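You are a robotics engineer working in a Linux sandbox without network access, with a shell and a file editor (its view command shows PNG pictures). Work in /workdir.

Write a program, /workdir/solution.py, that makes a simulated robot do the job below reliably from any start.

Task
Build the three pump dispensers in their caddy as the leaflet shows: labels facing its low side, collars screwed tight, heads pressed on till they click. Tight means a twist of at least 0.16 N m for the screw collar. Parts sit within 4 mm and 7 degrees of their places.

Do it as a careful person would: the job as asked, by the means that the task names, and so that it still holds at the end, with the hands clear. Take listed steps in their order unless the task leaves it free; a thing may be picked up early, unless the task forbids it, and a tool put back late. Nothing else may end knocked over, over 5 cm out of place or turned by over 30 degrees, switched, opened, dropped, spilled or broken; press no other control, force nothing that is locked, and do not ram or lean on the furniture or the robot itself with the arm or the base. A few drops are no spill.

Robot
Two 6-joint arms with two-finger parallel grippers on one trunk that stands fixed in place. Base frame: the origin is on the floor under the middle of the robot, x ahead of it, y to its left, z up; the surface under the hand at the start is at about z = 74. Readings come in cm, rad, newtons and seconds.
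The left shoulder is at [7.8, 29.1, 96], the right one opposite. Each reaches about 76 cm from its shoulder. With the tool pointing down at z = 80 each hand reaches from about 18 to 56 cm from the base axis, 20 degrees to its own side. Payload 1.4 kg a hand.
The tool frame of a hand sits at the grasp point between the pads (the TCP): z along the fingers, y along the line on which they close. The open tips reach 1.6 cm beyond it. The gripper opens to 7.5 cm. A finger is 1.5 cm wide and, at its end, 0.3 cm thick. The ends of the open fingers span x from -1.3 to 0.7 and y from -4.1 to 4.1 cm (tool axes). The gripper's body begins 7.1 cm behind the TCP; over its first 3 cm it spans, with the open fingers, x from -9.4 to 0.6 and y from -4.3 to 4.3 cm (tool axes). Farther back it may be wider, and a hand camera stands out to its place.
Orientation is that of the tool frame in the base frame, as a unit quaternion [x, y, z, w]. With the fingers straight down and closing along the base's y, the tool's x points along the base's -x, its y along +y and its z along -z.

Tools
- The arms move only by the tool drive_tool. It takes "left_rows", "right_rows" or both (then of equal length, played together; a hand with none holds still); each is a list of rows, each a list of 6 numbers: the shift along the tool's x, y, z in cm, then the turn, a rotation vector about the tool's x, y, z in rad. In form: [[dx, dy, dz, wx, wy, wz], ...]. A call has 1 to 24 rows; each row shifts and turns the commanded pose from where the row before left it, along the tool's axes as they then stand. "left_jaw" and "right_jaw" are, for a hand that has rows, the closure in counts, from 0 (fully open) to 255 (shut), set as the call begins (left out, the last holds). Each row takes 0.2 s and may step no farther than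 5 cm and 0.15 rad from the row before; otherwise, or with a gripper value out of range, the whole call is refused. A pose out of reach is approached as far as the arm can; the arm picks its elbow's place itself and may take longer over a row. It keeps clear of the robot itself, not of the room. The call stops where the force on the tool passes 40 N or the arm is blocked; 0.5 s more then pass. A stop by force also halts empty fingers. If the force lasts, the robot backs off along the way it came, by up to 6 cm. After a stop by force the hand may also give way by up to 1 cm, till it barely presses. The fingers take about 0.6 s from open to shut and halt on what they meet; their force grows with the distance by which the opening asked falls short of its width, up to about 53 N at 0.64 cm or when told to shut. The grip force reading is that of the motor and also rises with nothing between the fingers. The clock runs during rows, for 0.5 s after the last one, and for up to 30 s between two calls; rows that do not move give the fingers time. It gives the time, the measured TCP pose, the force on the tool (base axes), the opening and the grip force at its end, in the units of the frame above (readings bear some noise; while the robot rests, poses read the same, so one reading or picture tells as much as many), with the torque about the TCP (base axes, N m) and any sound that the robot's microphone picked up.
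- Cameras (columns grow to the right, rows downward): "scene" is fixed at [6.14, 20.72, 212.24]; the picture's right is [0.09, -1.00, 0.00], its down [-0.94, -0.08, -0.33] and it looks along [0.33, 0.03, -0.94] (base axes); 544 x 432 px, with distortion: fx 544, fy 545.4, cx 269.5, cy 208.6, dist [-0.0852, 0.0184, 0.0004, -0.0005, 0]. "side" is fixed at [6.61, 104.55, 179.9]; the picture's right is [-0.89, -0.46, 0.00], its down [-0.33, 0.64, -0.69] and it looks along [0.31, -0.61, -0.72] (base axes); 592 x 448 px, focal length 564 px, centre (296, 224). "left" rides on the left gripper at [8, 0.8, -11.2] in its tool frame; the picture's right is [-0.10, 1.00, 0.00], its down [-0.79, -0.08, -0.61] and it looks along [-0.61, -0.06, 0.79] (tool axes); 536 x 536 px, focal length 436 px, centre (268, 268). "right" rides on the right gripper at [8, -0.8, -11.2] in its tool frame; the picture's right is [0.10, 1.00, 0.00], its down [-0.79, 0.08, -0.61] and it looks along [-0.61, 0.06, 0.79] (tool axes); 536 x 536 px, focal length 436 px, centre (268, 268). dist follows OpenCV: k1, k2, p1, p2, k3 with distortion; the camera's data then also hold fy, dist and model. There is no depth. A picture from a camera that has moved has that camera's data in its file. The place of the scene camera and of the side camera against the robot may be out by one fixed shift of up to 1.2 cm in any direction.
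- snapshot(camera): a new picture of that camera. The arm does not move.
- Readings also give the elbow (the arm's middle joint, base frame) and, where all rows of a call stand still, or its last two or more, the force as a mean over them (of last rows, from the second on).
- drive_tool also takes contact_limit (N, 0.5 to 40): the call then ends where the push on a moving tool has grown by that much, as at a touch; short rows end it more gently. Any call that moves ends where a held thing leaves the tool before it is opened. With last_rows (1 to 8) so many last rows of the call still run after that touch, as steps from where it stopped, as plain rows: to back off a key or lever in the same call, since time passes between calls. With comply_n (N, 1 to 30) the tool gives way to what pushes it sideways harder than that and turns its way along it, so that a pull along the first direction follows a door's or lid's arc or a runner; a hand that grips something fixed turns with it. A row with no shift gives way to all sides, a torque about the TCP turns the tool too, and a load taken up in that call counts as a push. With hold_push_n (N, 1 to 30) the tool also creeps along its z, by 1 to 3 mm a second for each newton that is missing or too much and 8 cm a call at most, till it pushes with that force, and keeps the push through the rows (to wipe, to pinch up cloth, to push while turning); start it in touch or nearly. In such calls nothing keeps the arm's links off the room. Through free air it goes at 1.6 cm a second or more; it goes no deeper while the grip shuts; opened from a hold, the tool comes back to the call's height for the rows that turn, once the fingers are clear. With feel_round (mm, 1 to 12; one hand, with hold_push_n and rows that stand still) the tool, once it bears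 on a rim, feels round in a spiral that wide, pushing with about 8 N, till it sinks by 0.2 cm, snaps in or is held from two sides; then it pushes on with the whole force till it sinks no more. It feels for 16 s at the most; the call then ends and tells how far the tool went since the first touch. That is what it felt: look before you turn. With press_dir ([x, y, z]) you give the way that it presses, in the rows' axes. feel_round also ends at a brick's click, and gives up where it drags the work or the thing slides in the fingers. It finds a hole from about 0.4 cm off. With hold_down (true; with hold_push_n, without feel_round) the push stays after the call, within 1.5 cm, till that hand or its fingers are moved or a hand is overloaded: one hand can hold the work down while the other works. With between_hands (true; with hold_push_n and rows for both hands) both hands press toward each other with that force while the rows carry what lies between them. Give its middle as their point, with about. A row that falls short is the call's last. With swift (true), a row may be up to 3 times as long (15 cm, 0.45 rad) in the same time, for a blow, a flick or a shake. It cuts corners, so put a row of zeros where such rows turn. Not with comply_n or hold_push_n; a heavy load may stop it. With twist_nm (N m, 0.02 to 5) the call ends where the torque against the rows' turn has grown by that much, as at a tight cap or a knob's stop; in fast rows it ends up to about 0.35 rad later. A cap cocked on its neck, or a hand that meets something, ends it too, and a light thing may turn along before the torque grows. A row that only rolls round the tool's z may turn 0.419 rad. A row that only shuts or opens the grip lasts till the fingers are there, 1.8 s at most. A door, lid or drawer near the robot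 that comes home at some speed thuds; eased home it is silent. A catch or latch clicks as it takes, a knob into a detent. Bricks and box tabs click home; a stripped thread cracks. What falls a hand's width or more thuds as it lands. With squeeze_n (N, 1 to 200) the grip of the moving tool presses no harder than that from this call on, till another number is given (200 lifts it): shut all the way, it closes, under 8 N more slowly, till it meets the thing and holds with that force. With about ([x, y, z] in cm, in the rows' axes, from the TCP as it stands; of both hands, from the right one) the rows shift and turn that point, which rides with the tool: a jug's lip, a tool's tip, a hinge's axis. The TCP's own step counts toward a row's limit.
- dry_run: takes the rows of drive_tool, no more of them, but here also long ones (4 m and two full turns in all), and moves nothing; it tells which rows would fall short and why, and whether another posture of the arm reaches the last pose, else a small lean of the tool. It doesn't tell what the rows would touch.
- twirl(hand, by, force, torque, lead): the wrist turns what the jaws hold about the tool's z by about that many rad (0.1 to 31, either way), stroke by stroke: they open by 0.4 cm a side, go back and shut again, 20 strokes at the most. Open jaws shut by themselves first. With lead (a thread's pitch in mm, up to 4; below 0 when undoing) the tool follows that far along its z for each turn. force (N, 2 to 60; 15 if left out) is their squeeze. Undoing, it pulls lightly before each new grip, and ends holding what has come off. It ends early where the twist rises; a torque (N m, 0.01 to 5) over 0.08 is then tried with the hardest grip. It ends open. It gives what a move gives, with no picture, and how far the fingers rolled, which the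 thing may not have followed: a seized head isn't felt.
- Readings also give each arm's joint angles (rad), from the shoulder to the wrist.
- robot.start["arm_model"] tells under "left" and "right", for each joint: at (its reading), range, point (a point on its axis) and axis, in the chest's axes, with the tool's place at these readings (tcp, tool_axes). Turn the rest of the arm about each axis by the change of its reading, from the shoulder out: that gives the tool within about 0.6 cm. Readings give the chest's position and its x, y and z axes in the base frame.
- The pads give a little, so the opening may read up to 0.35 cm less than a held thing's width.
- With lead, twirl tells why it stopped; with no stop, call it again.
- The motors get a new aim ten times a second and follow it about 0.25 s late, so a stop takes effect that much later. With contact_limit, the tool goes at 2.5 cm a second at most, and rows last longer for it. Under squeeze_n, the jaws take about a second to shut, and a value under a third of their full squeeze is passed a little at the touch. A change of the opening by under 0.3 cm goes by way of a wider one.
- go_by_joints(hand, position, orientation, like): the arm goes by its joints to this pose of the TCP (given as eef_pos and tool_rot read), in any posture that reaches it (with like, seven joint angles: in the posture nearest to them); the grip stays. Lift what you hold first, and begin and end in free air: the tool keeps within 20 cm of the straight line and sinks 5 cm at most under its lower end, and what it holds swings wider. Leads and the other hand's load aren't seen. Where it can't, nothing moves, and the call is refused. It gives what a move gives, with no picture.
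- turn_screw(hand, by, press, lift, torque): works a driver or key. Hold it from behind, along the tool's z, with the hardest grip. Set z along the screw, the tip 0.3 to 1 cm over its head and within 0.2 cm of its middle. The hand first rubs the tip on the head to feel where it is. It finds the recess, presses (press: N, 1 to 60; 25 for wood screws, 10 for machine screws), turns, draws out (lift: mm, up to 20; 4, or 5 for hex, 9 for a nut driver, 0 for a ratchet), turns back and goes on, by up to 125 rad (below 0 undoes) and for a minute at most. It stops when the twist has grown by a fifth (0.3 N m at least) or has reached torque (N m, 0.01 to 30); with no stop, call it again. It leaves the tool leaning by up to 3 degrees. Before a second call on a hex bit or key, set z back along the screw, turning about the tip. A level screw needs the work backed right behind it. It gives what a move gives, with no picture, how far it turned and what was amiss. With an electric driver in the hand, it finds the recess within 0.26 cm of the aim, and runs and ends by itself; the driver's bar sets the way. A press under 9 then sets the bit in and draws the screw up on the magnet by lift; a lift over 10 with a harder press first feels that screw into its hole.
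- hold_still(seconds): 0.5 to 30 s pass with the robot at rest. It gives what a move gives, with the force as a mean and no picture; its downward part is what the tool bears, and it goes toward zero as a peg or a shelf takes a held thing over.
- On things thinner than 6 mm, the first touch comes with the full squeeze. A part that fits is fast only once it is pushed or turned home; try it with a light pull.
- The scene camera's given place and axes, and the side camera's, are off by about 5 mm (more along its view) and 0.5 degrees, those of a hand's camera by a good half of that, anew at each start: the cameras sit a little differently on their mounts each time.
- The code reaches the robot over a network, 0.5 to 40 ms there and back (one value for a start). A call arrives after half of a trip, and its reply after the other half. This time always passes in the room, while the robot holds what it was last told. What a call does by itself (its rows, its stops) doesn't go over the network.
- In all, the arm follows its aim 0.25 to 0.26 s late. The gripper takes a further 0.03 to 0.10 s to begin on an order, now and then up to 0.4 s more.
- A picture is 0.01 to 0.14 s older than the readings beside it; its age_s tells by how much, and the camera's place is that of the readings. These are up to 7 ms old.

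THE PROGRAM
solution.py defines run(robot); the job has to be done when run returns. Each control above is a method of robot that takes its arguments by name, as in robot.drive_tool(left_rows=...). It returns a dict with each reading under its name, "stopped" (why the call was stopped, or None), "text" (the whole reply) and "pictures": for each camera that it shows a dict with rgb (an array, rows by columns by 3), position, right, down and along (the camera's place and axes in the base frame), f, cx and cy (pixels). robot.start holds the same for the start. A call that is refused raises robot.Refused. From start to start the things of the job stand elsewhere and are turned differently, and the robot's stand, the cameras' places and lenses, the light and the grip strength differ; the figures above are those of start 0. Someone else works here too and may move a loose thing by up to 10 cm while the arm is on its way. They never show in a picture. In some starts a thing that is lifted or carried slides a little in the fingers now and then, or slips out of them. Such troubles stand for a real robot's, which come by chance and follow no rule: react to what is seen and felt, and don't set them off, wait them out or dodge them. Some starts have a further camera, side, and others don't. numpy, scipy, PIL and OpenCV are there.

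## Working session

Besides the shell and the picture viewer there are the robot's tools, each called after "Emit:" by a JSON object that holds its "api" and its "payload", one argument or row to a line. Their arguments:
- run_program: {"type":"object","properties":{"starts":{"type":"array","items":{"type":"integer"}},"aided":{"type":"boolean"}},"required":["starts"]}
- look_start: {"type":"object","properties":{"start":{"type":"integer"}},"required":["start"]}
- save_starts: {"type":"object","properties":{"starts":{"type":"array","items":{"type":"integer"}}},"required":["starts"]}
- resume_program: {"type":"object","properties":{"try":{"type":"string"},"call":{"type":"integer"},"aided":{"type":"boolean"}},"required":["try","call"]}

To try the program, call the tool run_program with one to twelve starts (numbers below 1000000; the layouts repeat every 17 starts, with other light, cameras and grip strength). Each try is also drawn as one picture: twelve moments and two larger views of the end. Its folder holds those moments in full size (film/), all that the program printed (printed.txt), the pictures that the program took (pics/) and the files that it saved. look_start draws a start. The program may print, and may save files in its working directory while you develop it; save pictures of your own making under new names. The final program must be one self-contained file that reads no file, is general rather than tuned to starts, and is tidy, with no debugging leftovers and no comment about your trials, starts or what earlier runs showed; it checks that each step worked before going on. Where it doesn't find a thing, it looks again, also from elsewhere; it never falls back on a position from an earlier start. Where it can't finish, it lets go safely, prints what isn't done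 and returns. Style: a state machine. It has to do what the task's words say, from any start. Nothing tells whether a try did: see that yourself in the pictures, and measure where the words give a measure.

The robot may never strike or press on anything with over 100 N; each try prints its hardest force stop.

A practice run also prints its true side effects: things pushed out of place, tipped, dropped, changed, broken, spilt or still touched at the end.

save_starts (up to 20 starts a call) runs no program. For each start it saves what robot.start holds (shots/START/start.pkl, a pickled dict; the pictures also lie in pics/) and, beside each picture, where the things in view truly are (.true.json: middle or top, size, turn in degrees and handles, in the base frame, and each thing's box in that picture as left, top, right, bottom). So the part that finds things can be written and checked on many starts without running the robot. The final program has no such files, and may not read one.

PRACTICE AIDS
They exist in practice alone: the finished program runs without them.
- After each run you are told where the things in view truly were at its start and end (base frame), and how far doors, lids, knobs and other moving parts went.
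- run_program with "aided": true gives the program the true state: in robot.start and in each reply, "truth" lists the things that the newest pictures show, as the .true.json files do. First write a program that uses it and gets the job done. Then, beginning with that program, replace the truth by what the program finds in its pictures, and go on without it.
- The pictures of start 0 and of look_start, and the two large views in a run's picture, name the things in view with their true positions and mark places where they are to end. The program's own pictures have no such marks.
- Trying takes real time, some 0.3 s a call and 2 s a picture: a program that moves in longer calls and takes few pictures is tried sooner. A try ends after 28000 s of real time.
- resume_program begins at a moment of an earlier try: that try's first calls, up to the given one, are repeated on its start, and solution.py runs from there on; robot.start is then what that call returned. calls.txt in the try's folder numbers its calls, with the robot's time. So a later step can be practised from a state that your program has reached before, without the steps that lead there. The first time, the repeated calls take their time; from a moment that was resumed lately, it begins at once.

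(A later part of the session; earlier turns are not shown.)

```bash
cd /workdir; cat src/p3*.py src/p4*.py
```

```text
# ------------------------------------------------------------------------------------ vision

# Blur makes things look smaller by about this many pixels all round.
BLEED = .4


class View:
    """A camera's lens at a pose whose axes are the picture's right, down and along."""

    def __init__(self, picture, T):
        self.R, self.p = T[:3, :3], T[:3, 3]
        self.focal = np.array([picture['f'], picture.get('fy', picture['f'])])
        self.centre = np.array([picture['cx'], picture['cy']]) - .5
        self.distortion = picture.get('dist')
        self.size = np.array(picture['rgb'].shape[1::-1])

    def distort(self, xy):
        if self.distortion is None:
            return xy
        k1, k2, p1, p2, k3 = self.distortion
        x, y = xy[..., 0], xy[..., 1]
        r = np.minimum(x * x + y * y, 1.)
        gain = 1 + r * (k1 + r * (k2 + r * k3))
        return np.stack([x * gain + 2 * p1 * x * y + p2 * (r + 2 * x * x),
                         y * gain + p1 * (r + 2 * y * y) + 2 * p2 * x * y], -1)

    def project(self, points):
        q = (points - self.p) @ self.R
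        return self.distort(q[..., :2] / np.maximum(q[..., 2:], .05)) * self.focal + self.centre

    def depth(self, points):
        return (points - self.p) @ self.R[:, 2]

    def scale(self, point):
        """Pixels for each cm at that point."""
        return self.focal[0] / max(self.depth(point), 2.)

    def inside(self, pixels, border=4):
        return np.all((pixels > border) & (pixels < self.size - 1 - border), -1)

    def on_level(self, pixels, z):
        """Where the rays of these pixels meet the level z; far off if they don't."""
        seen = (np.asarray(pixels, float) - self.centre) / self.focal
        xy = seen
        for _ in range(4):
            xy = xy + seen - self.distort(xy)
        rays = xy @ self.R[:, :2].T + self.R[:, 2]
        reach = (z - self.p[2]) / (rays[..., 2:] + 1e-9)
        return self.p + rays * np.where(reach > 0, reach, 1e3)

    def slopes(self, points, normals):
        """How fast the pixels of points move along their normals with a twist of the points."""
        moved = self.project(points + .01 * EYE[:, None]) - self.project(points)
        pull = np.einsum('kij,ij->ik', moved, normals) / .01
        return np.c_[pull, np.cross(points, pull)]


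def outline(shape, T, view, spacing=2.5):
    """Points on a shape's outline, in its own frame, and their outward normals in the picture."""
    points, normals = [np.zeros((0, 3))], [np.zeros((0, 2))]
    eye = apply(inverse(T), view.p)
    for piece in shape.pieces:
        corners = apply(T, piece.points)
        if view.depth(corners).min() < .5:
            continue
        pixels = view.project(corners)
        start = cv2.convexHull(pixels.astype(np.float32), returnPoints=False).ravel()
        end = np.roll(start, -1)
        edges = pixels[end] - pixels[start]
        lengths = norm(edges, axis=1) + 1e-9
        way = np.r_[0, np.cumsum(lengths)]
        count = int(np.clip(way[-1] / spacing, 8, 240))
        at = (np.arange(count) + .5) * way[-1] / count
        k = np.searchsorted(way, at) - 1
        share = ((at - way[k]) / lengths[k])[:, None]
        found = piece.points[start[k]] * (1 - share) + piece.points[end[k]] * share
        free = np.ones(count, bool)
        for other in shape.pieces:
            if other is not piece:
                free &= np.isinf(other.hit(eye, found - eye, .02))
        points.append(found[free])
        normals.append((edges[k, ::-1] * (1, -1) / lengths[k, None])[free])
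    return np.vstack(points), np.vstack(normals)


def sample(image, pixels):
    pixels = np.asarray(pixels, np.float32)
    flat = pixels.reshape(-1, pixels.shape[-2], 2)
    values = cv2.remap(image, flat, None, cv2.INTER_LINEAR, borderMode=cv2.BORDER_REPLICATE)
    return values.reshape(pixels.shape[:-1] + image.shape[2:])


def commonest_colour(pixels):
    """The colour that most of the brighter pixels share."""
    logs = np.log(pixels + 1.)
    logs = logs[logs.mean(1) > np.percentile(logs.mean(1), 80) - .6]
    hues = np.diff(logs, axis=1)
    trials = hues[::max(1, len(hues) // 80)]
    close = norm(trials[:, None] - hues, axis=2) < .03
    return np.exp(np.median(logs[close[close.sum(1).argmax()]], axis=0)) - 1


class Photo:
    """A picture, balanced so that the table is grey, and its maps of the parts' colours.

    White things take on the shade of what is round them, and so do the bottles' glossy flanks
    when seen from close by: any edge may be theirs.
    """

    def __init__(self, rgb, table_colour, close):
        self.glossy = ('white', *COLOURS) if close else ('white',)
        self.image = rgb.astype(np.float32) / np.float32(table_colour)
        r, g, b = cv2.split(cv2.GaussianBlur(self.image, (0, 0), .6))
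        total = r + g + b + .1
        self.light, self.red, self.yellow = (r + g + b) / 3, (r - g) / total, (g - b) / total
        self.maps = {}

    def map(self, colour):
        if colour not in self.maps:
            self.maps[colour] = self.likeness(colour).astype(np.float32)
        return self.maps[colour]

    def likeness(self, colour):
        light, red, yellow = self.light, self.red, self.yellow
        if colour == 'orange':
            return ramp(red, .07, .17) * ramp(red - 1.15 * yellow, -.01, .03)
        if colour == 'brown':
            return ramp(red, .03, .09) * ramp(red - 1.15 * yellow, -.03, .01) * ramp(light, .8, .55)
        if colour == 'wood':
            return (ramp(yellow, .02, .055) * ramp(yellow - 1.05 * red, -.01, .01)
                    * ramp(red, 0, .02))
        if colour == 'rack':
            return ramp(red, .04, .09) * ramp(red - .7 * yellow, -.01, .015)
        if colour == 'green':
            return ramp(red, -.04, -.1) * ramp(yellow, -.05, 0)
        if colour == 'blue':
            return ramp(yellow, -.06, -.13) * ramp(red, -.01, -.05)
        if colour == 'dark':
            return ramp(light, .75, .4) * ramp(np.hypot(red, yellow + .015), .11, .06)
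        if colour == 'table':
            return ramp(light, .4, .6) * ramp(np.hypot(red, yellow), .04, .02) * (1 - self.map('paper'))
        if colour == 'paper':
            return ramp(light, .6, .8) * ramp(red + yellow, -.01, -.025)
        return (ramp(light, .4, .6) * ramp(red + yellow, 0, -.03)
                * ramp(np.hypot(red, yellow + .02), .09, .05))

    def grain(self, width):
        """How clearly the picture has edges of one direction, as vectors of twice their angle."""
        if width not in self.maps:
            image = cv2.GaussianBlur(np.sqrt(self.image), (0, 0), .4 + .3 * width)
            x, y = (cv2.Sobel(image, -1, k, 1 - k) * width / 8 for k in (1, 0))
            sums = np.dstack([(x * x - y * y).sum(2), (2 * x * y).sum(2), (x * x + y * y).sum(2)])
            sums = cv2.GaussianBlur(sums, (0, 0), .8 * width)
            self.maps[width] = sums[..., :2] / (sums[..., 2:] + 2e-4)
        return self.maps[width]

    def borders(self, pixels, normals, width):
        """How well the picture's edges, of whatever colours, run across the normals."""
        x, y = np.moveaxis(normals, -1, 0)
        grain = sample(self.grain(width), pixels)
        return grain[..., 0] * (x * x - y * y) + grain[..., 1] * 2 * x * y

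    def edges(self, colour, pixels, normals, reach):
        """Offset along each normal to where the colour ends, and how clear that edge is."""
        steps = np.arange(-int(2 * reach) - 8, int(2 * reach) + 9) / 2
        lines = pixels[:, None] + steps[:, None] * normals[:, None]
        aside = normals[:, None, ::-1] * (-.6, .6)
        colours = (sample(self.image, lines + aside) + sample(self.image, lines - aside)) / 2
        sums = np.cumsum(sample(self.map(colour), lines), 1)
        at = np.arange(8, len(steps) - 8)
        drop = (sums[:, at - 2] - sums[:, at - 7] - sums[:, at + 6] + sums[:, at + 1]) / 5
        contrast = norm(colours[:, at + 1] - colours[:, at - 1], axis=2)
        if colour in self.glossy:
            drop = np.maximum(drop, self.borders(lines[:, at], normals[:, None], 1) - .2)
        best = (np.maximum(drop, 0) * contrast * (1 - .4 * (steps[at] / (reach + 1)) ** 2)).argmax(1)
        row = np.arange(len(pixels))
        near = at[best, None] + np.arange(-3, 4)
        change = colours[row, near[:, -1]] - colours[row, near[:, 0]]
        slope = colours[row[:, None], near + 1] - colours[row[:, None], near - 1]
        mass = np.maximum(np.einsum('ijk,ik->ij', slope, change), 0) ** 2 + 1e-15
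        clear = ramp(drop[row, best], .15, .45) * ramp(contrast[row, best], .02, .08)
        return (mass * steps[near]).sum(1) / mass.sum(1) + BLEED, clear

    def search(self, colour, pixels, normals, window, blocked):
        """Shifts of an outline within a window, and how well it borders the colour at each."""
        step = max(1., window / 14)
        shifts = np.c_[tuple(grid(*[np.arange(-int(window / step), int(window / step) + 1)] * 2))]
        every = 1 + len(pixels) // 100
        lines = pixels[::every] + step * shifts[:, None]
        reach = normals[::every] * (.5 + step)
        inner, outer = (sample(self.map(colour), lines + k * reach) for k in (-1, 1))
        fit = inner - outer
        if colour in self.glossy:
            fit = .4 * fit + .7 * self.borders(lines, normals[::every], round(.4 + step / 2))
        usable = 1 - sample(blocked, lines)
        return step * shifts, (fit * usable).sum(1) / np.maximum(usable.sum(1), .7 * usable.shape[1])


# ------------------------------------------------------------------------------------ belief

AMBIGUITIES = {'caddy': math.pi, **{colour: math.pi / 2 for colour in COLOURS}}


def spread(level, height, lean, yaw):
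    return np.array([level, level, height, lean, lean, yaw])


class Belief:
    """Mean and covariance of all that is uncertain."""

    def __init__(self):
        self.x, self.P = np.zeros(0), np.zeros((0, 0))

    def allot(self, deviations, means=0.):
        cells = slice(len(self.x), len(self.x) + len(deviations))
        self.x, self.P = np.pad(self.x, (0, len(deviations))), np.pad(self.P, (0, len(deviations)))
        self.fade(cells, 0., deviations)
        self.x[cells] = means
        return cells

    def fade(self, cells, kept, deviations):
        """Keeps a share of what is known of these cells and adds new doubt."""
        self.x[cells] *= kept
        self.P[cells] *= kept
        self.P[:, cells] *= kept
        self.P[cells, cells] += np.diag(np.square(deviations))


class Evidence:
    """Errors measured along rows of twists, each group with the Jacobian of its twist.

    The errors of a group may share a bias of the given deviation.
    """

    def __init__(self, groups, bias=0.):
        self.J = np.vstack([J for J, _, _, _ in groups])
        self.M = np.zeros((len(self.J),) * 2)
        self.b = np.zeros(len(self.J))
        for k, (_, rows, errors, weights) in enumerate(groups):
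            at = slice(6 * k, 6 * k + 6)
            shared = bias ** 2 / (1 + bias ** 2 * weights.sum()) * (weights @ rows)
            gain = (rows - shared).T * weights
            self.M[at, at], self.b[at] = gain @ rows, gain @ errors

    def fuse(self, mean, P, around):
        """Kalman update of mean and P by evidence that was gathered at the state around."""
        PJ = P @ self.J.T
        gain = np.linalg.solve(np.eye(len(self.b)) + self.J @ PJ @ self.M, PJ.T).T
        P = P - gain @ self.M @ PJ.T
        return mean + gain @ (self.b + self.M @ self.J @ (around - mean)), (P + P.T) / 2


def twist_rows(axes, origin):
    """Twists about the base's origin of shifts along, and turns about, axes at an origin."""
    rows = np.zeros((6, 6))
    rows[:3, :3], rows[:3, 3:], rows[3:, 3:] = axes, cross_matrix(origin) @ axes, axes
    return rows


class Node:
    """A frame with an uncertain pose on a parent frame, or on the base."""

    def __init__(self, belief, parent=None, T=np.eye(4), deviations=np.zeros(6)):
        self.belief, self.cells = belief, belief.allot(deviations)
        self.parent, self.anchor = parent, T

    def put(self, parent, T, deviations):
        self.parent, self.anchor = parent, T
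        self.belief.fade(self.cells, 0., deviations)

    def loosen(self, deviations):
        self.belief.fade(self.cells, 1., deviations)

    def local(self, x=None):
        error = (self.belief.x if x is None else x)[self.cells]
        return pose(rotation(error[3:]) @ self.anchor[:3, :3], self.anchor[:3, 3] + error[:3])

    def frame(self, x):
        """Pose in the base frame, and the Jacobian of its twist."""
        above, J = self.parent.frame(x) if self.parent else (np.eye(4), np.zeros((6, len(x))))
        T, J = above @ self.local(x), J.copy()
        J[:, self.cells] = twist_rows(above[:3, :3], T[:3, 3])
        return T, J

    def at(self, x):
        return self.parent.at(x) @ self.local(x) if self.parent else self.local(x)

    @property
    def T(self):
        return self.at(self.belief.x)

    @property
    def p(self):
        return self.T[:3, 3]

    def root(self):
        return self.parent.root() if self.parent else self


class Thing(Node):
    """Something that can be seen, hide other things and be in the way.

    It is confirmed once a hand's camera has seen it, and doubted while it isn't where it should
    be. votes counts the evidence that a bottle's labels or the caddy's low side face as thought.
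    """

    def __init__(self, belief, kind, shape=None):
        super().__init__(belief)
        self.kind, self.shape = kind, shape or SHAPES[kind]
        self.located = self.confirmed = self.doubted = self.fitted = False
        self.votes, self.viewpoints, self.failures = 0., [], 0

    @property
    def middle(self):
        return apply(self.T, self.shape.middle)

    @property
    def ambiguous(self):
        return self.kind in AMBIGUITIES and self.votes < 1

    def put(self, parent, T, deviations):
        super().put(parent, T, deviations)
        self.located, self.doubted = True, False

    def unsettle(self, slide, swing):
        """Doubts its pose: it may be cocked in its place, or have sunk or swung in the fingers."""
        if not isinstance(self.parent, Tool):
            lean = .07 * swing / math.sqrt(self.shape.radius)
            return self.loosen(spread(.1 * slide, .2 * slide, lean, .03 * swing))
        down, lever = self.parent.T[2, :3] * (1, 0, 1) * slide, self.local()[:3, 3] - PAD
        ways = [(*.25 * down, 0, 0, 0), (*.07 * np.cross(EYE[1], down), 0, 0, 0)]
        ways += [(*np.cross(spin, lever), *spin) for spin in swing * EYE[:2] * [[.025], [.06]]]
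        self.belief.P[self.cells, self.cells] += np.transpose(ways) @ np.array(ways)

    def attach(self, parent, deviations):
        """Changes the parent and leaves the thing where it is."""
        self.put(parent, inverse(parent.T) @ self.T if parent else self.T, deviations)


class Tool:
    """The true pose of a hand: its joints' readings and a learnt model of their errors."""

    MIDDLE = np.array([.5, .3, 1.5, 1.1, 1.57, 0])
    DRIFT = np.array([1.5, 1.5, 1.5, 2., 2., 2.5]) * 1e-3
    # Means and deviations in mrad: offset, gain, bow, sag, backlash and wind-up of each joint.
    MEANS = np.array([[0] * 6, [0] * 6, [0] * 6, [0, .8, 1.1, 8, 20, 0], [0, 0, 0, 1.8, .6, 0],
                      [-2.5, -.7, -.2, -1, -1.8, -1.8]])
    DEVIATIONS = np.array([[12, 12, 12, 40, 40, 50], [7] * 6, [7] * 6, [0, 2, 3, 8, 8, 8],
                           [0, 0, 1, 1.5, 1.5, 1.5], [1] * 6])

    def __init__(self, belief, side):
        self.belief, self.side, self.sign = belief, side, SIDES[side]
        self.cells = belief.allot(self.DEVIATIONS.ravel() * 1e-3, self.MEANS.ravel() * 1e-3)
        self.drift = belief.allot(self.DRIFT)
        self.base = Node(belief, None, pose(turn(1, -.012), base_of(self.sign)),
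                         np.array([.7, .5, .5, .008, .01, .008]))
        self.fingers = {side: Thing(belief, 'finger', FINGERS[side]) for side in FINGERS}
        self.palm, self.lens = Thing(belief, 'palm', PALM), Thing(belief, 'lens', LENS)
        for body in (self.palm, self.lens):
            body.put(self, np.eye(4), np.zeros(6))
        self.q = self.opening = self.terms = self.cache = self.balls = None

    def update(self, q, lag, opening):
        if self.q is not None:
            kept = math.exp(-norm(q - self.q) / .8)
            self.belief.fade(self.drift, kept, self.DRIFT * math.sqrt(1 - kept ** 2))
        self.q, self.opening, self.cache = q, opening, None
        strain = lag - np.clip(lag, -1.3 * FRICTION, 1.3 * FRICTION)
        load = weight_torques(self.sign, q) - STIFFNESS * strain
        self.terms = np.array([np.ones(6), np.sin(q - self.MIDDLE), 1 - np.cos(q - self.MIDDLE),
                               load, np.tanh(load / [1, .1, .1, .05, .03, .01]),
                               np.tanh(lag / .006)])
        self.balls = self.arm_balls(q)
        for side, finger in self.fingers.items():
            finger.put(self, shift((0, side * opening / 2, 0)), np.array([0, .008, 0, 0, 0, 0]))

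    def errors(self, x):
        """The joints' errors at this posture, and what carries the ideal arm onto the true one."""
        offsets = (x[self.cells].reshape(6, 6) * self.terms).sum(0) + x[self.drift]
        return offsets, self.base.local(x) @ shift(-base_of(self.sign))

    def frame(self, x):
        key = x[self.cells.start:self.base.cells.stop].tobytes()
        if self.cache is None or self.cache[0] != key:
            offsets, carry = self.errors(x)
            R, p = links(self.sign, self.q + offsets)
            axes = joint_axes(self.sign, R) @ carry[:3, :3].T
            twists = np.c_[np.cross(apply(carry, p[:6]), axes), axes].T
            J = self.base.frame(x)[1]
            J[:, self.drift] = twists
            J[:, self.cells] = np.hstack([twists * term for term in self.terms])
            self.cache = key, carry @ pose(R[5], p[6]), J
        return self.cache[1:]

    def at(self, x):
        return self.frame(x)[0]

    @property
    def T(self):
        return self.at(self.belief.x)

    def root(self):
        return self

    def twists(self, point):
        """Shift of a point on the hand, and its turn, for each joint: 6 by 6."""
        J = self.frame(self.belief.x)[1][:, self.drift]
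        return np.vstack([J[:3] - cross_matrix(point) @ J[3:], J[3:]])

    def doubt(self):
        """How far the TCP may be from where it is thought to be."""
        T, J = self.frame(self.belief.x)
        J = J[:3] - cross_matrix(T[:3, 3]) @ J[3:]
        return math.sqrt(np.trace(J @ self.belief.P @ J.T) / 3)

    def pose_at(self, q):
        offsets, carry = self.errors(self.belief.x)
        return carry @ forward(self.sign, q + offsets)

    def joints_for(self, T):
        offsets, carry = self.errors(self.belief.x)
        return backward(self.sign, inverse(carry) @ T) - offsets

    def arm_balls(self, q):
        """Centres (..., n, 3) and radii of balls that cover the arm up to the wrist."""
        offsets, carry = self.errors(self.belief.x)
        R, p = links(self.sign, q + offsets)
        knee = p[2] + R[2] @ np.array([-ELBOW_OFFSET, 0, 0])
        balls = [(p[1] + share * (p[2] - p[1]), 4.2) for share in (0, .25, .5, .75)]
        balls += [(p[2], 5.), (knee + 1.5 * R[2][..., 2], 4.8)]
        balls += [(knee + share * (p[3] - knee), 3.4) for share in (.3, .5, .7, .85)]
        balls += [(p[3], 4.), (p[4] - 6 * R[3][..., 0], 4.2), (p[4] - 4 * R[3][..., 0]
                                                               - 4 * R[3][..., 2], 3.)]
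        centres = np.stack([centre for centre, _ in balls], -2)
        return apply(carry, centres), np.array([radius for _, radius in balls])
```

```bash
cd /workdir; cat src/p5*.py
```

```text
# ------------------------------------------------------------------------------------- world

KINDS = ('green', 'blue', 'seal', 'caddy', 'brown', 'rack', 'collar', 'head', 'pump', 'leaflet')
ON_TABLE = spread(1., .01, .001, .2)
FALLEN = spread(1., .05, .04, .2)
IN_HAND = np.array([.08, .02, .08, .006, .008, .02])


class Sighting:
    """The part of a thing's outline that a picture should show."""

    def __init__(self, thing, points, normals, share):
        self.thing, self.points, self.normals, self.share = thing, points, normals, share


class Scenery:
    """Bodies and arms as they stand before one camera, to tell what hides what."""

    def __init__(self, view, bodies, arms, x):
        self.view = view
        self.pieces = [(body, piece, T) for body in bodies for T in [body.at(x)]
                       for piece in body.shape.pieces]
        self.middles = np.array([apply(T, piece.middle) for _, piece, T in self.pieces]) - view.p
        self.radii = np.array([piece.radius for _, piece, _ in self.pieces]) + .12
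        self.balls = np.reshape([arm.balls[0] for arm in arms], (-1, 3)) - view.p
        self.ball_radii = np.ravel([arm.balls[1] for arm in arms])

    def mask(self, border):
        """Pixels that show the bodies, the arms or the picture's rim."""
        view = self.view
        mask = np.ones(view.size[::-1], np.float32)
        mask[1:-1, 1:-1] = 0
        for _, piece, T in self.pieces:
            corners = apply(T, piece.points)
            if view.depth(corners).min() > .5:
                pixels = np.clip(view.project(corners), -9999, 9999).astype(np.int32)
                cv2.fillConvexPoly(mask, cv2.convexHull(pixels), 1)
        for centre, radius in zip(self.balls + view.p, self.ball_radii):
            if view.depth(centre) > radius:
                pixel = tuple(int(v) for v in view.project(centre))
                cv2.circle(mask, pixel, int(radius * view.scale(centre)), 1, -1)
        return cv2.dilate(mask, np.ones((2 * border + 1,) * 2))

    def hides(self, points, colour, owner=None):
        """Which points lie out of view, behind another body or before one of their own colour."""
        rays = points - self.view.p
        lengths = (rays * rays).sum(1)[:, None]
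        along = np.clip(rays @ self.balls.T / lengths, 0, 1)
        miss = (self.balls ** 2).sum(1) - 2 * along * (rays @ self.balls.T) + along ** 2 * lengths
        bad = (miss < self.ball_radii ** 2).any(1) | ~self.view.inside(self.view.project(points))
        miss = (self.middles ** 2).sum(1) - np.maximum(rays @ self.middles.T, 0) ** 2 / lengths
        for k in np.flatnonzero((miss < self.radii ** 2).any(0)):
            body, piece, T = self.pieces[k]
            if body is not owner:
                entry = piece.hit((self.view.p - T[:3, 3]) @ T[:3, :3], rays @ T[:3, :3], .12)
                bad |= entry < (np.inf if body.shape.colour == colour else 1)
        return bad


class Study:
    """Fits the outlines of all known things to one picture."""

    def __init__(self, world, name, picture):
        self.world, self.picture, self.camera = world, picture, world.cameras[name]
        self.x, self.P = world.belief.x, world.belief.P
        self.qualities, self.firmness, self.shares = {}, {}, {}
        self.photo = Photo(picture['rgb'], self.table_colour(name), name in SIDES)

    @property
    def view(self):
        return View(self.picture, self.camera.at(self.x))

    @property
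    def bodies(self):
        return self.world.bodies(self.camera)

    @property
    def clear(self):
        return [thing for thing, quality in self.qualities.items() if quality > .45]

    @property
    def missing(self):
        return [thing for thing, share in self.shares.items()
                if share > .6 and self.qualities.get(thing, 0) < .35]

    def scenery(self, bodies):
        arms = [tool for tool in self.world.tools.values() if tool is not self.camera.parent]
        return Scenery(self.view, bodies, arms, self.x)

    def table_colour(self, name):
        """The commonest colour where the picture should show the table round the parts."""
        view = self.view
        columns, rows = grid(np.arange(4, view.size[0], 10), np.arange(4, view.size[1], 10))
        spots = view.on_level(np.c_[columns, rows], TABLE)
        anchors = [t.p for t in self.world.things if t.located and t.root() is t]
        near = norm(spots[:, None] - np.array(anchors or [(42, 5, TABLE), (42, 40, TABLE)]), axis=2)
        use = (near.min(1) < 20) & (self.scenery(self.bodies).mask(3)[rows, columns] == 0)
        if use.sum() > 40 or name not in self.world.table_colours:
            pixels = self.picture['rgb'][rows, columns]
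            self.world.table_colours[name] = commonest_colour(pixels[use] if use.any() else pixels)
        return self.world.table_colours[name]

    def sight(self, things):
        view, scenery, sightings = self.view, self.scenery(self.bodies), []
        for thing in things:
            T = thing.at(self.x)
            middle = apply(T, thing.shape.middle)
            scale = view.scale(middle)
            if view.depth(middle) < 3 or not view.inside(view.project(middle),
                                                         -1.5 * thing.shape.radius * scale):
                continue
            points, normals = outline(thing.shape, T, view, np.clip(.12 * scale, 1., 3.))
            shown = ~scenery.hides(apply(T, points), thing.shape.colour, thing)
            if thing.kind == 'finger':
                shown &= points[:, 2] > -4.5
            if shown.sum() >= min(40, max(12, .35 * len(shown))):
                share = max(shown.mean(), shown.sum() / 100 * (thing.kind == 'pump'))
                sightings.append(Sighting(thing, points[shown], normals[shown], share))
        return sightings

    def measure(self, sighting):
        """View, Jacobian, points in the base frame and slopes of a sighting at the present state."""
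        (T, J), (eye, J_eye) = sighting.thing.frame(self.x), self.camera.frame(self.x)
        view, points = View(self.picture, eye), apply(T, sighting.points)
        return view, J - J_eye, points, view.slopes(points, sighting.normals)

    def roughly(self, sighting, blocked):
        """Searches for an outline as far off as it may be, and moves the state toward it."""
        thing = sighting.thing
        view, J, points, _ = self.measure(sighting)
        middle = points.mean(0)
        rows = view.slopes(np.array([middle, middle]), np.eye(2))
        slack = 1.5 + .15 * view.scale(middle)
        doubt = rows @ J @ self.P @ J.T @ rows.T + slack ** 2 * np.eye(2)
        window = min(3.5 * math.sqrt(np.linalg.eigvalsh(doubt)[1]), 90)
        shifts, scores = self.photo.search(thing.shape.colour, view.project(points), sighting.normals,
                                           window, 0 * blocked if thing.kind == 'finger' else blocked)
        odds = np.einsum('ij,jk,ik->i', shifts, np.linalg.inv(doubt), shifts)
        best = (scores - .008 * odds).argmax()
        if scores[best] < .25:
            return False
        strengths, ways = np.linalg.eigh(sighting.normals.T @ sighting.normals / len(points))
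        weights = np.minimum(4 * strengths, 1) ** 2 / (slack + window / 14) ** 2
        evidence = Evidence([(J, ways.T @ rows, ways.T @ shifts[best], weights)])
        self.x, self.P = evidence.fuse(self.x, self.P, self.x)
        return True

    def finely(self, sightings, reaches):
        """One round of the fit to the edges, from the state that was known before the picture."""
        groups, scales = [], []
        for sighting, reach in zip(sightings, reaches):
            view, J, points, rows = self.measure(sighting)
            errors, clear = self.photo.edges(sighting.thing.shape.colour, view.project(points),
                                             sighting.normals, reach)
            noise = math.hypot(.4, .03 * view.scale(points.mean(0)))
            agreeing = (clear > .3) & (abs(errors) < 2 * noise)
            chance = .2 * (sighting.thing.shape.colour in self.photo.glossy)
            self.qualities[sighting.thing] = (agreeing.mean() - chance) / (1 - chance)
            across = (sighting.normals @ np.linalg.eigh(sighting.normals.T @ sighting.normals)[1]) ** 2
            self.firmness[sighting.thing] = (agreeing @ across / across.sum(0)).min()
            groups.append((J, rows, errors, clear * min(1., 30 / len(points)) / noise ** 2))
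            scales.append(max(.6 * reach, 2 * noise))
        around = self.x
        for narrowing in (1., .7, .5):
            weighed = []
            for (J, rows, errors, weights), scale in zip(groups, scales):
                left = (errors - rows @ (J @ (self.x - around))) / (narrowing * scale)
                weighed.append((J, rows, errors, weights / (1 + left ** 2) ** 2))
            belief = self.world.belief
            self.x, self.P = Evidence(weighed, BLEED).fuse(belief.x, belief.P, around)

    def match(self):
        """Fits all that the picture should show."""
        belief, tool = self.world.belief, self.camera.parent
        self.x, self.P, self.qualities, self.firmness = belief.x, belief.P, {}, {}
        hand = [tool.palm, *tool.fingers.values()] if tool else []
        things = [t for t in self.world.things if t.located and t.kind != 'leaflet']
        if tool and tool.opening > 1.5 and not any(t.parent is tool for t in things):
            things = hand[1:] + things
        blocked = self.scenery(hand or [self.world.trunk]).mask(3)
        expected = self.sight(things)
        self.shares = {s.thing: s.share for s in expected}
        found = [s.thing for s in expected if self.roughly(s, blocked)]
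        for _ in range(3):
            sightings = self.sight(found)
            if not sightings:
                break
            reaches = []
            for sighting in sightings:
                _, J, _, rows = self.measure(sighting)
                doubt = np.einsum('ij,jk,ik->i', rows, J @ self.P @ J.T, rows).max()
                reaches.append(np.clip(2 * math.sqrt(doubt), 4, 12))
            while max(reaches) > 4:
                self.finely(sightings, reaches)
                reaches = np.maximum(.6 * np.array(reaches), 4)
            self.finely(sightings, reaches)
            sightings = self.sight(found) or sightings
            self.qualities = {}
            for _ in range(2):
                self.finely(sightings, [2.5] * len(sightings))
            found = [s.thing for s in sightings if self.qualities[s.thing] > .35]
            if len(found) == len(sightings):
                return
        if not found:
            self.x, self.P, self.qualities = belief.x, belief.P, {}

    def reconsider(self, part):
        """Takes a part to have slid in the fingers, or in its place, if it then fits better."""
        belief, faint = self.world.belief, part.shape.colour == 'white'
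        for slide, swing in ((1.5, 0), (1, 1), (3, 3)):
            firm = self.firmness.get(part, 0)
            if firm > (.65 if faint else .8):
                return
            before = belief.P.copy(), self.x, self.P, self.qualities, self.firmness
            part.unsettle(slide, swing)
            self.match()
            if self.firmness.get(part, 0) < max(firm + (.2 if faint else .15), .5):
                belief.P, self.x, self.P, self.qualities, self.firmness = before
            elif swing:
                return
            else:
                belief.x, belief.P = self.x, self.P

    # ---- what the outline alone doesn't tell

    def label_vote(self, bottle):
        """Above 0 if the faces that should bear labels are light in the middle, and no others."""
        view, scenery, vote = self.view, self.scenery(self.bodies), 0.
        x, z = grid(np.linspace(-1.1, 1.1, 5), (3.3, 4.7, 5.4, 6.1, 6.9, 7.6, 8.8))
        for face in range(4):
            T = bottle.at(self.x) @ standing((0, 0, 0), face * math.pi / 2)
            points = apply(T, np.c_[x, 0 * x - 2.55, z])
            ray = points.mean(0) - view.p
            facing = T[:3, 1] @ ray / norm(ray)
            if facing > .2 and not scenery.hides(points, None, bottle).any():
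                light = sample(self.photo.light, view.project(points)).reshape(5, -1).mean(0)
                contrast = math.log(light[1:-1].mean() / light[[0, -1]].mean())
                weight = min(facing * view.scale(points.mean(0)) / 3, 1.5)
                vote += (-1) ** face * weight * np.clip((contrast - .3) / .2, -1, 1)
        return vote

    def side_vote(self, caddy):
        """Above 0 if the caddy fits better as it is than turned round."""
        scenery = self.scenery([b for b in self.bodies if b is not caddy])
        kept, turned = (self.settle(caddy.shape, caddy.at(self.x) @ standing((0, 0, 0), yaw), scenery)[0]
                        for yaw in (0, math.pi))
        return (kept - turned) / .15 if min(kept, turned) > .1 else 0.

    # ---- things that aren't where they were, or were never seen

    def settle(self, shape, T, scenery):
        """Fits a shape that rests on the table by itself. Gives its quality and its pose."""
        view, quality = self.view, 0.
        scale = view.scale(T[:3, 3])
        for reach in np.maximum(np.array([.5, .2, 0]) * scale, 2):
            points, normals = outline(shape, T, view, np.clip(.15 * scale, 1., 4.))
            points, middle = apply(T, points), apply(T, shape.middle)
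            shown = ~scenery.hides(points, shape.colour)
            if shown.sum() < max(12, .45 * len(shown)):
                return 0., T
            points, normals, share = points[shown], normals[shown], shown.mean()
            pixels = view.project(points)
            errors, clear = self.photo.edges(shape.colour, pixels, normals, reach)
            rows = view.slopes(points, normals) @ twist_rows(EYE, middle)[:, [0, 1, 5]]
            weights = clear / (1 + (errors / (.6 * reach)) ** 2) ** 2
            step = np.linalg.solve((rows.T * weights) @ rows + np.diag([1, 1, 20.]),
                                   rows.T @ (weights * errors))
            T = standing(middle + (*step[:2], 0), step[2]) @ shift(-middle) @ T
            noise = math.hypot(.4, .03 * scale)
            agreeing = clear * np.exp(-((errors - rows @ step) / (2 * noise)) ** 2)
            ground = sample(self.photo.map('table'), pixels + normals * (2.5 + .4 * scale)).mean()
            quality = agreeing.mean() * ramp(ground, .05, .25) * ramp(share, 0, .7)
        return quality, T

    def guesses(self, shape, fall, pixel, blocked):
        """The likeliest poses of a shape that rests in this way on a patch of its colour."""
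        view, found = self.view, []
        centre = view.on_level(pixel, apply(shape.resting(UP, 0, fall), shape.middle)[2])
        if not 15 < norm(centre[:2]) < 115:
            return []
        window = (.5 + .35 * shape.radius) * view.scale(centre)
        period = shape.period if abs(fall[2, 2]) > .99 else 2 * math.pi
        for yaw in np.arange(0, period or .1, math.pi / 12):
            T = shape.resting(centre, yaw, fall)
            points, normals = outline(shape, T, view, 1 + window / 14)
            if len(points):
                shifts, scores = self.photo.search(shape.colour, view.project(apply(T, points)),
                                                   normals, window, blocked)
                moved = view.on_level(pixel + shifts[scores.argmax()], centre[2]) - centre
                found.append((scores.max(), shift(moved) @ T))
        found.sort(key=lambda guess: -guess[0])
        return [T for score, T in found[:2] if score > .25]

    def identify(self, kinds, pixel, scenery, blocked):
        """The kind and pose that best explain a patch of colour. Gives (quality, kind, pose)."""
        results = [(0., None, None)]
        for kind in kinds:
            shape = SHAPES[kind]
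            falls = [EYE] * (kind != 'pump') + shape.falls * (kind in self.world.tumbled)
            starts = [T for fall in falls for T in self.guesses(shape, fall, pixel, blocked)]
            starts += [T @ standing((0, 0, 0), math.pi) for T in starts[:1] if kind == 'caddy']
            for T in starts:
                quality, T = self.settle(shape, T, scenery)
                results.append((quality - .04 * (T[2, 2] < .9), kind, T))
        return max(results, key=lambda result: result[0])

    def overrules(self, thing, T, quality):
        """Whether a pose that was found anew replaces the one that a thing had."""
        if not thing.located:
            return True
        before = self.qualities.get(thing, 0)
        if thing.confirmed and not self.camera.parent:
            return norm(thing.middle - apply(T, thing.shape.middle)) > 2 and before < .5
        return quality > before + .05 and (
            before < .5 or thing.kind == 'head' and gap(thing.T, T)[1] > .4)

    def discover(self):
        """Looks for parts on the table that the fit doesn't explain. Tells if it placed any."""
        view, world, changed = self.view, self.world, False
        kept = {t for t in self.bodies if t.root() is not t or t.kind in ('leaflet', 'trunk')
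                or self.qualities.get(t, 0) > .8}
        for kinds in (('green',), ('blue',), ('caddy',), ('rack',), ('brown',), ('seal',),
                      ('collar', 'head'), ('pump',)):
            if all(t in kept for t in world.things if t.kind in kinds):
                continue
            scenery = self.scenery([b for b in self.bodies if b in kept
                                    or b.kind not in kinds and self.qualities.get(b, 0) > .5])
            blocked = scenery.mask(1)
            shape = SHAPES[kinds[0]]
            mask = ((self.photo.map(shape.colour) > .5) & (blocked == 0)).astype(np.uint8)
            mask = cv2.morphologyEx(mask, cv2.MORPH_CLOSE, np.ones((3, 3)))
            _, _, stats, pixels = cv2.connectedComponentsWithStats(mask)
            for area, pixel in sorted(zip(stats[1:, 4], pixels[1:]), key=lambda blob: -blob[0])[:16]:
                scale = view.scale(view.on_level(pixel, TABLE + max(shape.middle[2], 1)))
                if shape.radius * scale < 3.5 or not .15 < area / scale ** 2 / shape.area < 5:
                    continue
                quality, kind, T = self.identify(kinds, pixel, scenery, blocked)
                thing = quality > .5 and world.owner(kind, T, kept, self.qualities)
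                if thing and self.overrules(thing, T, quality):
                    world.stand(thing, T)
                    self.x[thing.cells], self.qualities[thing], changed = 0, quality, True
                if thing:
                    kept.add(thing)
        return changed

    def find_leaflet(self):
        """The leaflet is the board of paper whose lower edges border on the table."""
        view, table = self.view, self.photo.map('table')
        rise = np.array([0, .507, .862])
        marks = [((x, 0, 0), rise, (0, -1.5, 0)) for x in np.linspace(-20, 20, 14)]
        marks += [(side * 21.2 * EYE[0] + up * rise, -side * EYE[0], 1.8 * side * EYE[0])
                  for side in (1, -1) for up in (1, 3, 5, 7, 9, 11, 13)]
        edge, inward, outward = (np.array(column, float) for column in zip(*marks))
        paper = cv2.dilate(cv2.blur(self.photo.map('paper'), (3, 3)), np.ones((3, 3)))
        x, y = grid(np.arange(0, 100.), np.arange(-60, 100.))
        spots = np.c_[x, y, 0 * x + TABLE][np.hypot(x, y) > 50]
        pixels = view.project(spots)[None]
        rim = np.prod([sample(cv2.blur(m, (9, 9)), pixels)[0] for m in (paper, table)], 0)
        spots, best = spots[(rim > .1) & view.inside(pixels[0])], (0, None)
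        for yaw in np.radians(np.arange(-170, -9, 3)) if len(spots) else ():
            inner, outer = (view.project(spots[:, None] + points @ turn(2, yaw).T)
                            for points in (edge + inward, edge + outward))
            found = sample(paper, inner) * sample(table, outer) * view.inside(outer)
            scores = found[:, :14].mean(1) * found[:, 14:].mean(1)
            if scores.max() > best[0]:
                best = scores.max(), standing(spots[scores.argmax()], yaw)
        return best


class World:
    """All that is known of the room."""

    def __init__(self, robot):
        self.robot, self.belief = robot, Belief()
        self.tools = {side: Tool(self.belief, side) for side in SIDES}
        self.things = [Thing(self.belief, kind) for kind in KINDS
                       for _ in range(3 if kind in ('seal', 'pump', 'collar', 'head') else 1)]
        self.trunk = Thing(self.belief, 'trunk', TRUNK)
        self.trunk.located = True
        self.cameras, self.table_colours, self.leaflet_score = {}, {}, .25
        self.tumbled, self.footprints, self.let_go = set(), [], None
        for name, picture in robot.start['pictures'].items():
            axes = np.array([picture['right'], picture['down'], picture['along']], float).T
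            left, _, right = np.linalg.svd(axes)
            T, parent = pose(left @ right, picture['position']), self.tools.get(name)
            if parent:
                T = inverse(read_pose(robot.start, name)) @ T
            deviations = [.35, .2, .4, .006, .006, .006] if parent else [.9] * 3 + [.01] * 3
            self.cameras[name] = Node(self.belief, parent, T, np.array(deviations))

    def all(self, kind):
        return [t for t in self.things if t.kind == kind]

    def one(self, kind):
        return self.all(kind)[0]

    def bodies(self, camera):
        """All that may hide something from this camera."""
        hands = [b for tool in self.tools.values() for b in (tool.palm, *tool.fingers.values())]
        lenses = [tool.lens for tool in self.tools.values() if tool is not camera.parent]
        return [t for t in self.things if t.located] + hands + lenses + [self.trunk]

    def owner(self, kind, T, taken, qualities):
        """Which thing of this kind most likely is the one seen at T."""
        def rank(thing):
            if not thing.located:
                return 20
            away = norm(thing.middle - apply(T, thing.shape.middle))
            if away > 2.5 and qualities.get(thing, 0) > .5:
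                return math.inf
            return away if away < 2.5 or thing.doubted else 20 + away if away < 13 else math.inf
        free = [t for t in self.all(kind) if t not in taken and rank(t) < math.inf]
        return min(free, key=rank, default=None)

    def stand(self, thing, T):
        """Takes a thing to rest on the table at T, in place of whatever was thought there."""
        middle = apply(T, thing.shape.middle)
        for other in self.things:
            if other.located and other.root() is other and norm(other.middle - middle) < 1.8:
                other.located = False
        if not any(other.located and other.parent is thing for other in self.things):
            thing.votes = 0.
        elif gap(thing.T, T)[1] > math.pi / 2:
            T = T @ standing((0, 0, 0), math.pi)
        thing.put(None, T, ON_TABLE if T[2, 2] > .99 else FALLEN)
        thing.confirmed, thing.viewpoints = False, thing.viewpoints[-2:]
        if thing.kind == 'rack':
            for pump, x in zip(self.all('pump'), RACK_HOLES):
                if not pump.located and 'pump' not in self.tumbled:
                    pump.put(thing, shift((x, 0, RACK_TOP)), spread(.08, .02, .008, 0))

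    def take(self, part, tool, grip):
        """The pads centre a part and set its axis square to the line on which they close."""
        held = inverse(tool.T) @ part.T
        axis, middle = held[:3, 2], apply(held, apply(grip, PAD))
        squared = pose(rotation(np.cross(axis, axis * (1, 0, 1))), middle * (1, 0, 1))
        part.put(tool, squared @ shift(-middle) @ held, IN_HAND)

    def lose(self, thing):
        """Gives up a thing's place. From now on its kind may lie on the table in any way."""
        thing.attach(None, np.zeros(6))
        thing.located = thing.fitted = False
        self.tumbled.add(thing.kind)

    def look(self, name, picture=None, seek=False):
        """Takes a picture and learns from it. Gives the study that was made of it.

        It seeks things anew if told to, or if a hand's camera misses one that it should show.
        """
        picture = picture or self.robot.snapshot(camera=name)['pictures'][name]
        study = Study(self, name, picture)
        study.match()
        for thing in study.shares:
            if thing.kind != 'finger' and (isinstance(thing.parent, Tool) or thing is self.let_go):
                study.reconsider(thing)
        if name not in SIDES and self.leaflet_score < .5:
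            score, T = study.find_leaflet()
            if score > self.leaflet_score:
                self.leaflet_score = score
                self.one('leaflet').put(None, T, np.zeros(6))
        if (seek or any(t.root() is t for t in study.missing)) and study.discover():
            study.match()
        self.belief.x, self.belief.P = study.x, study.P
        for thing in study.missing:
            thing.doubted |= name in SIDES or thing.root() is thing
        for thing in study.clear:
            thing.doubted = False
            if name in SIDES:
                self.confirm(thing, study)
        return study

    def confirm(self, thing, study):
        """Notes what a close view tells beyond a thing's pose."""
        if thing.root() is thing and not thing.confirmed and thing.kind != 'leaflet':
            self.footprints += list(apply(thing.T, thing.shape.points[::5])[:, :2])
        thing.confirmed = True
        if thing.kind in AMBIGUITIES and thing.votes < 4:
            thing.votes += (study.side_vote if thing.kind == 'caddy' else study.label_vote)(thing)
            if thing.votes < 0:
                thing.anchor = thing.anchor @ standing((0, 0, 0), AMBIGUITIES[thing.kind])
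                thing.votes = -thing.votes


def read_pose(reply, side):
    R = Rotation.from_quat(reply[side + '_tool_rot']).as_matrix()
    return pose(R, reply[side + '_eef_pos'])


def read_joints(reply, side):
    return np.delete(np.array(reply[side + '_joint angles'], float), 2)
```

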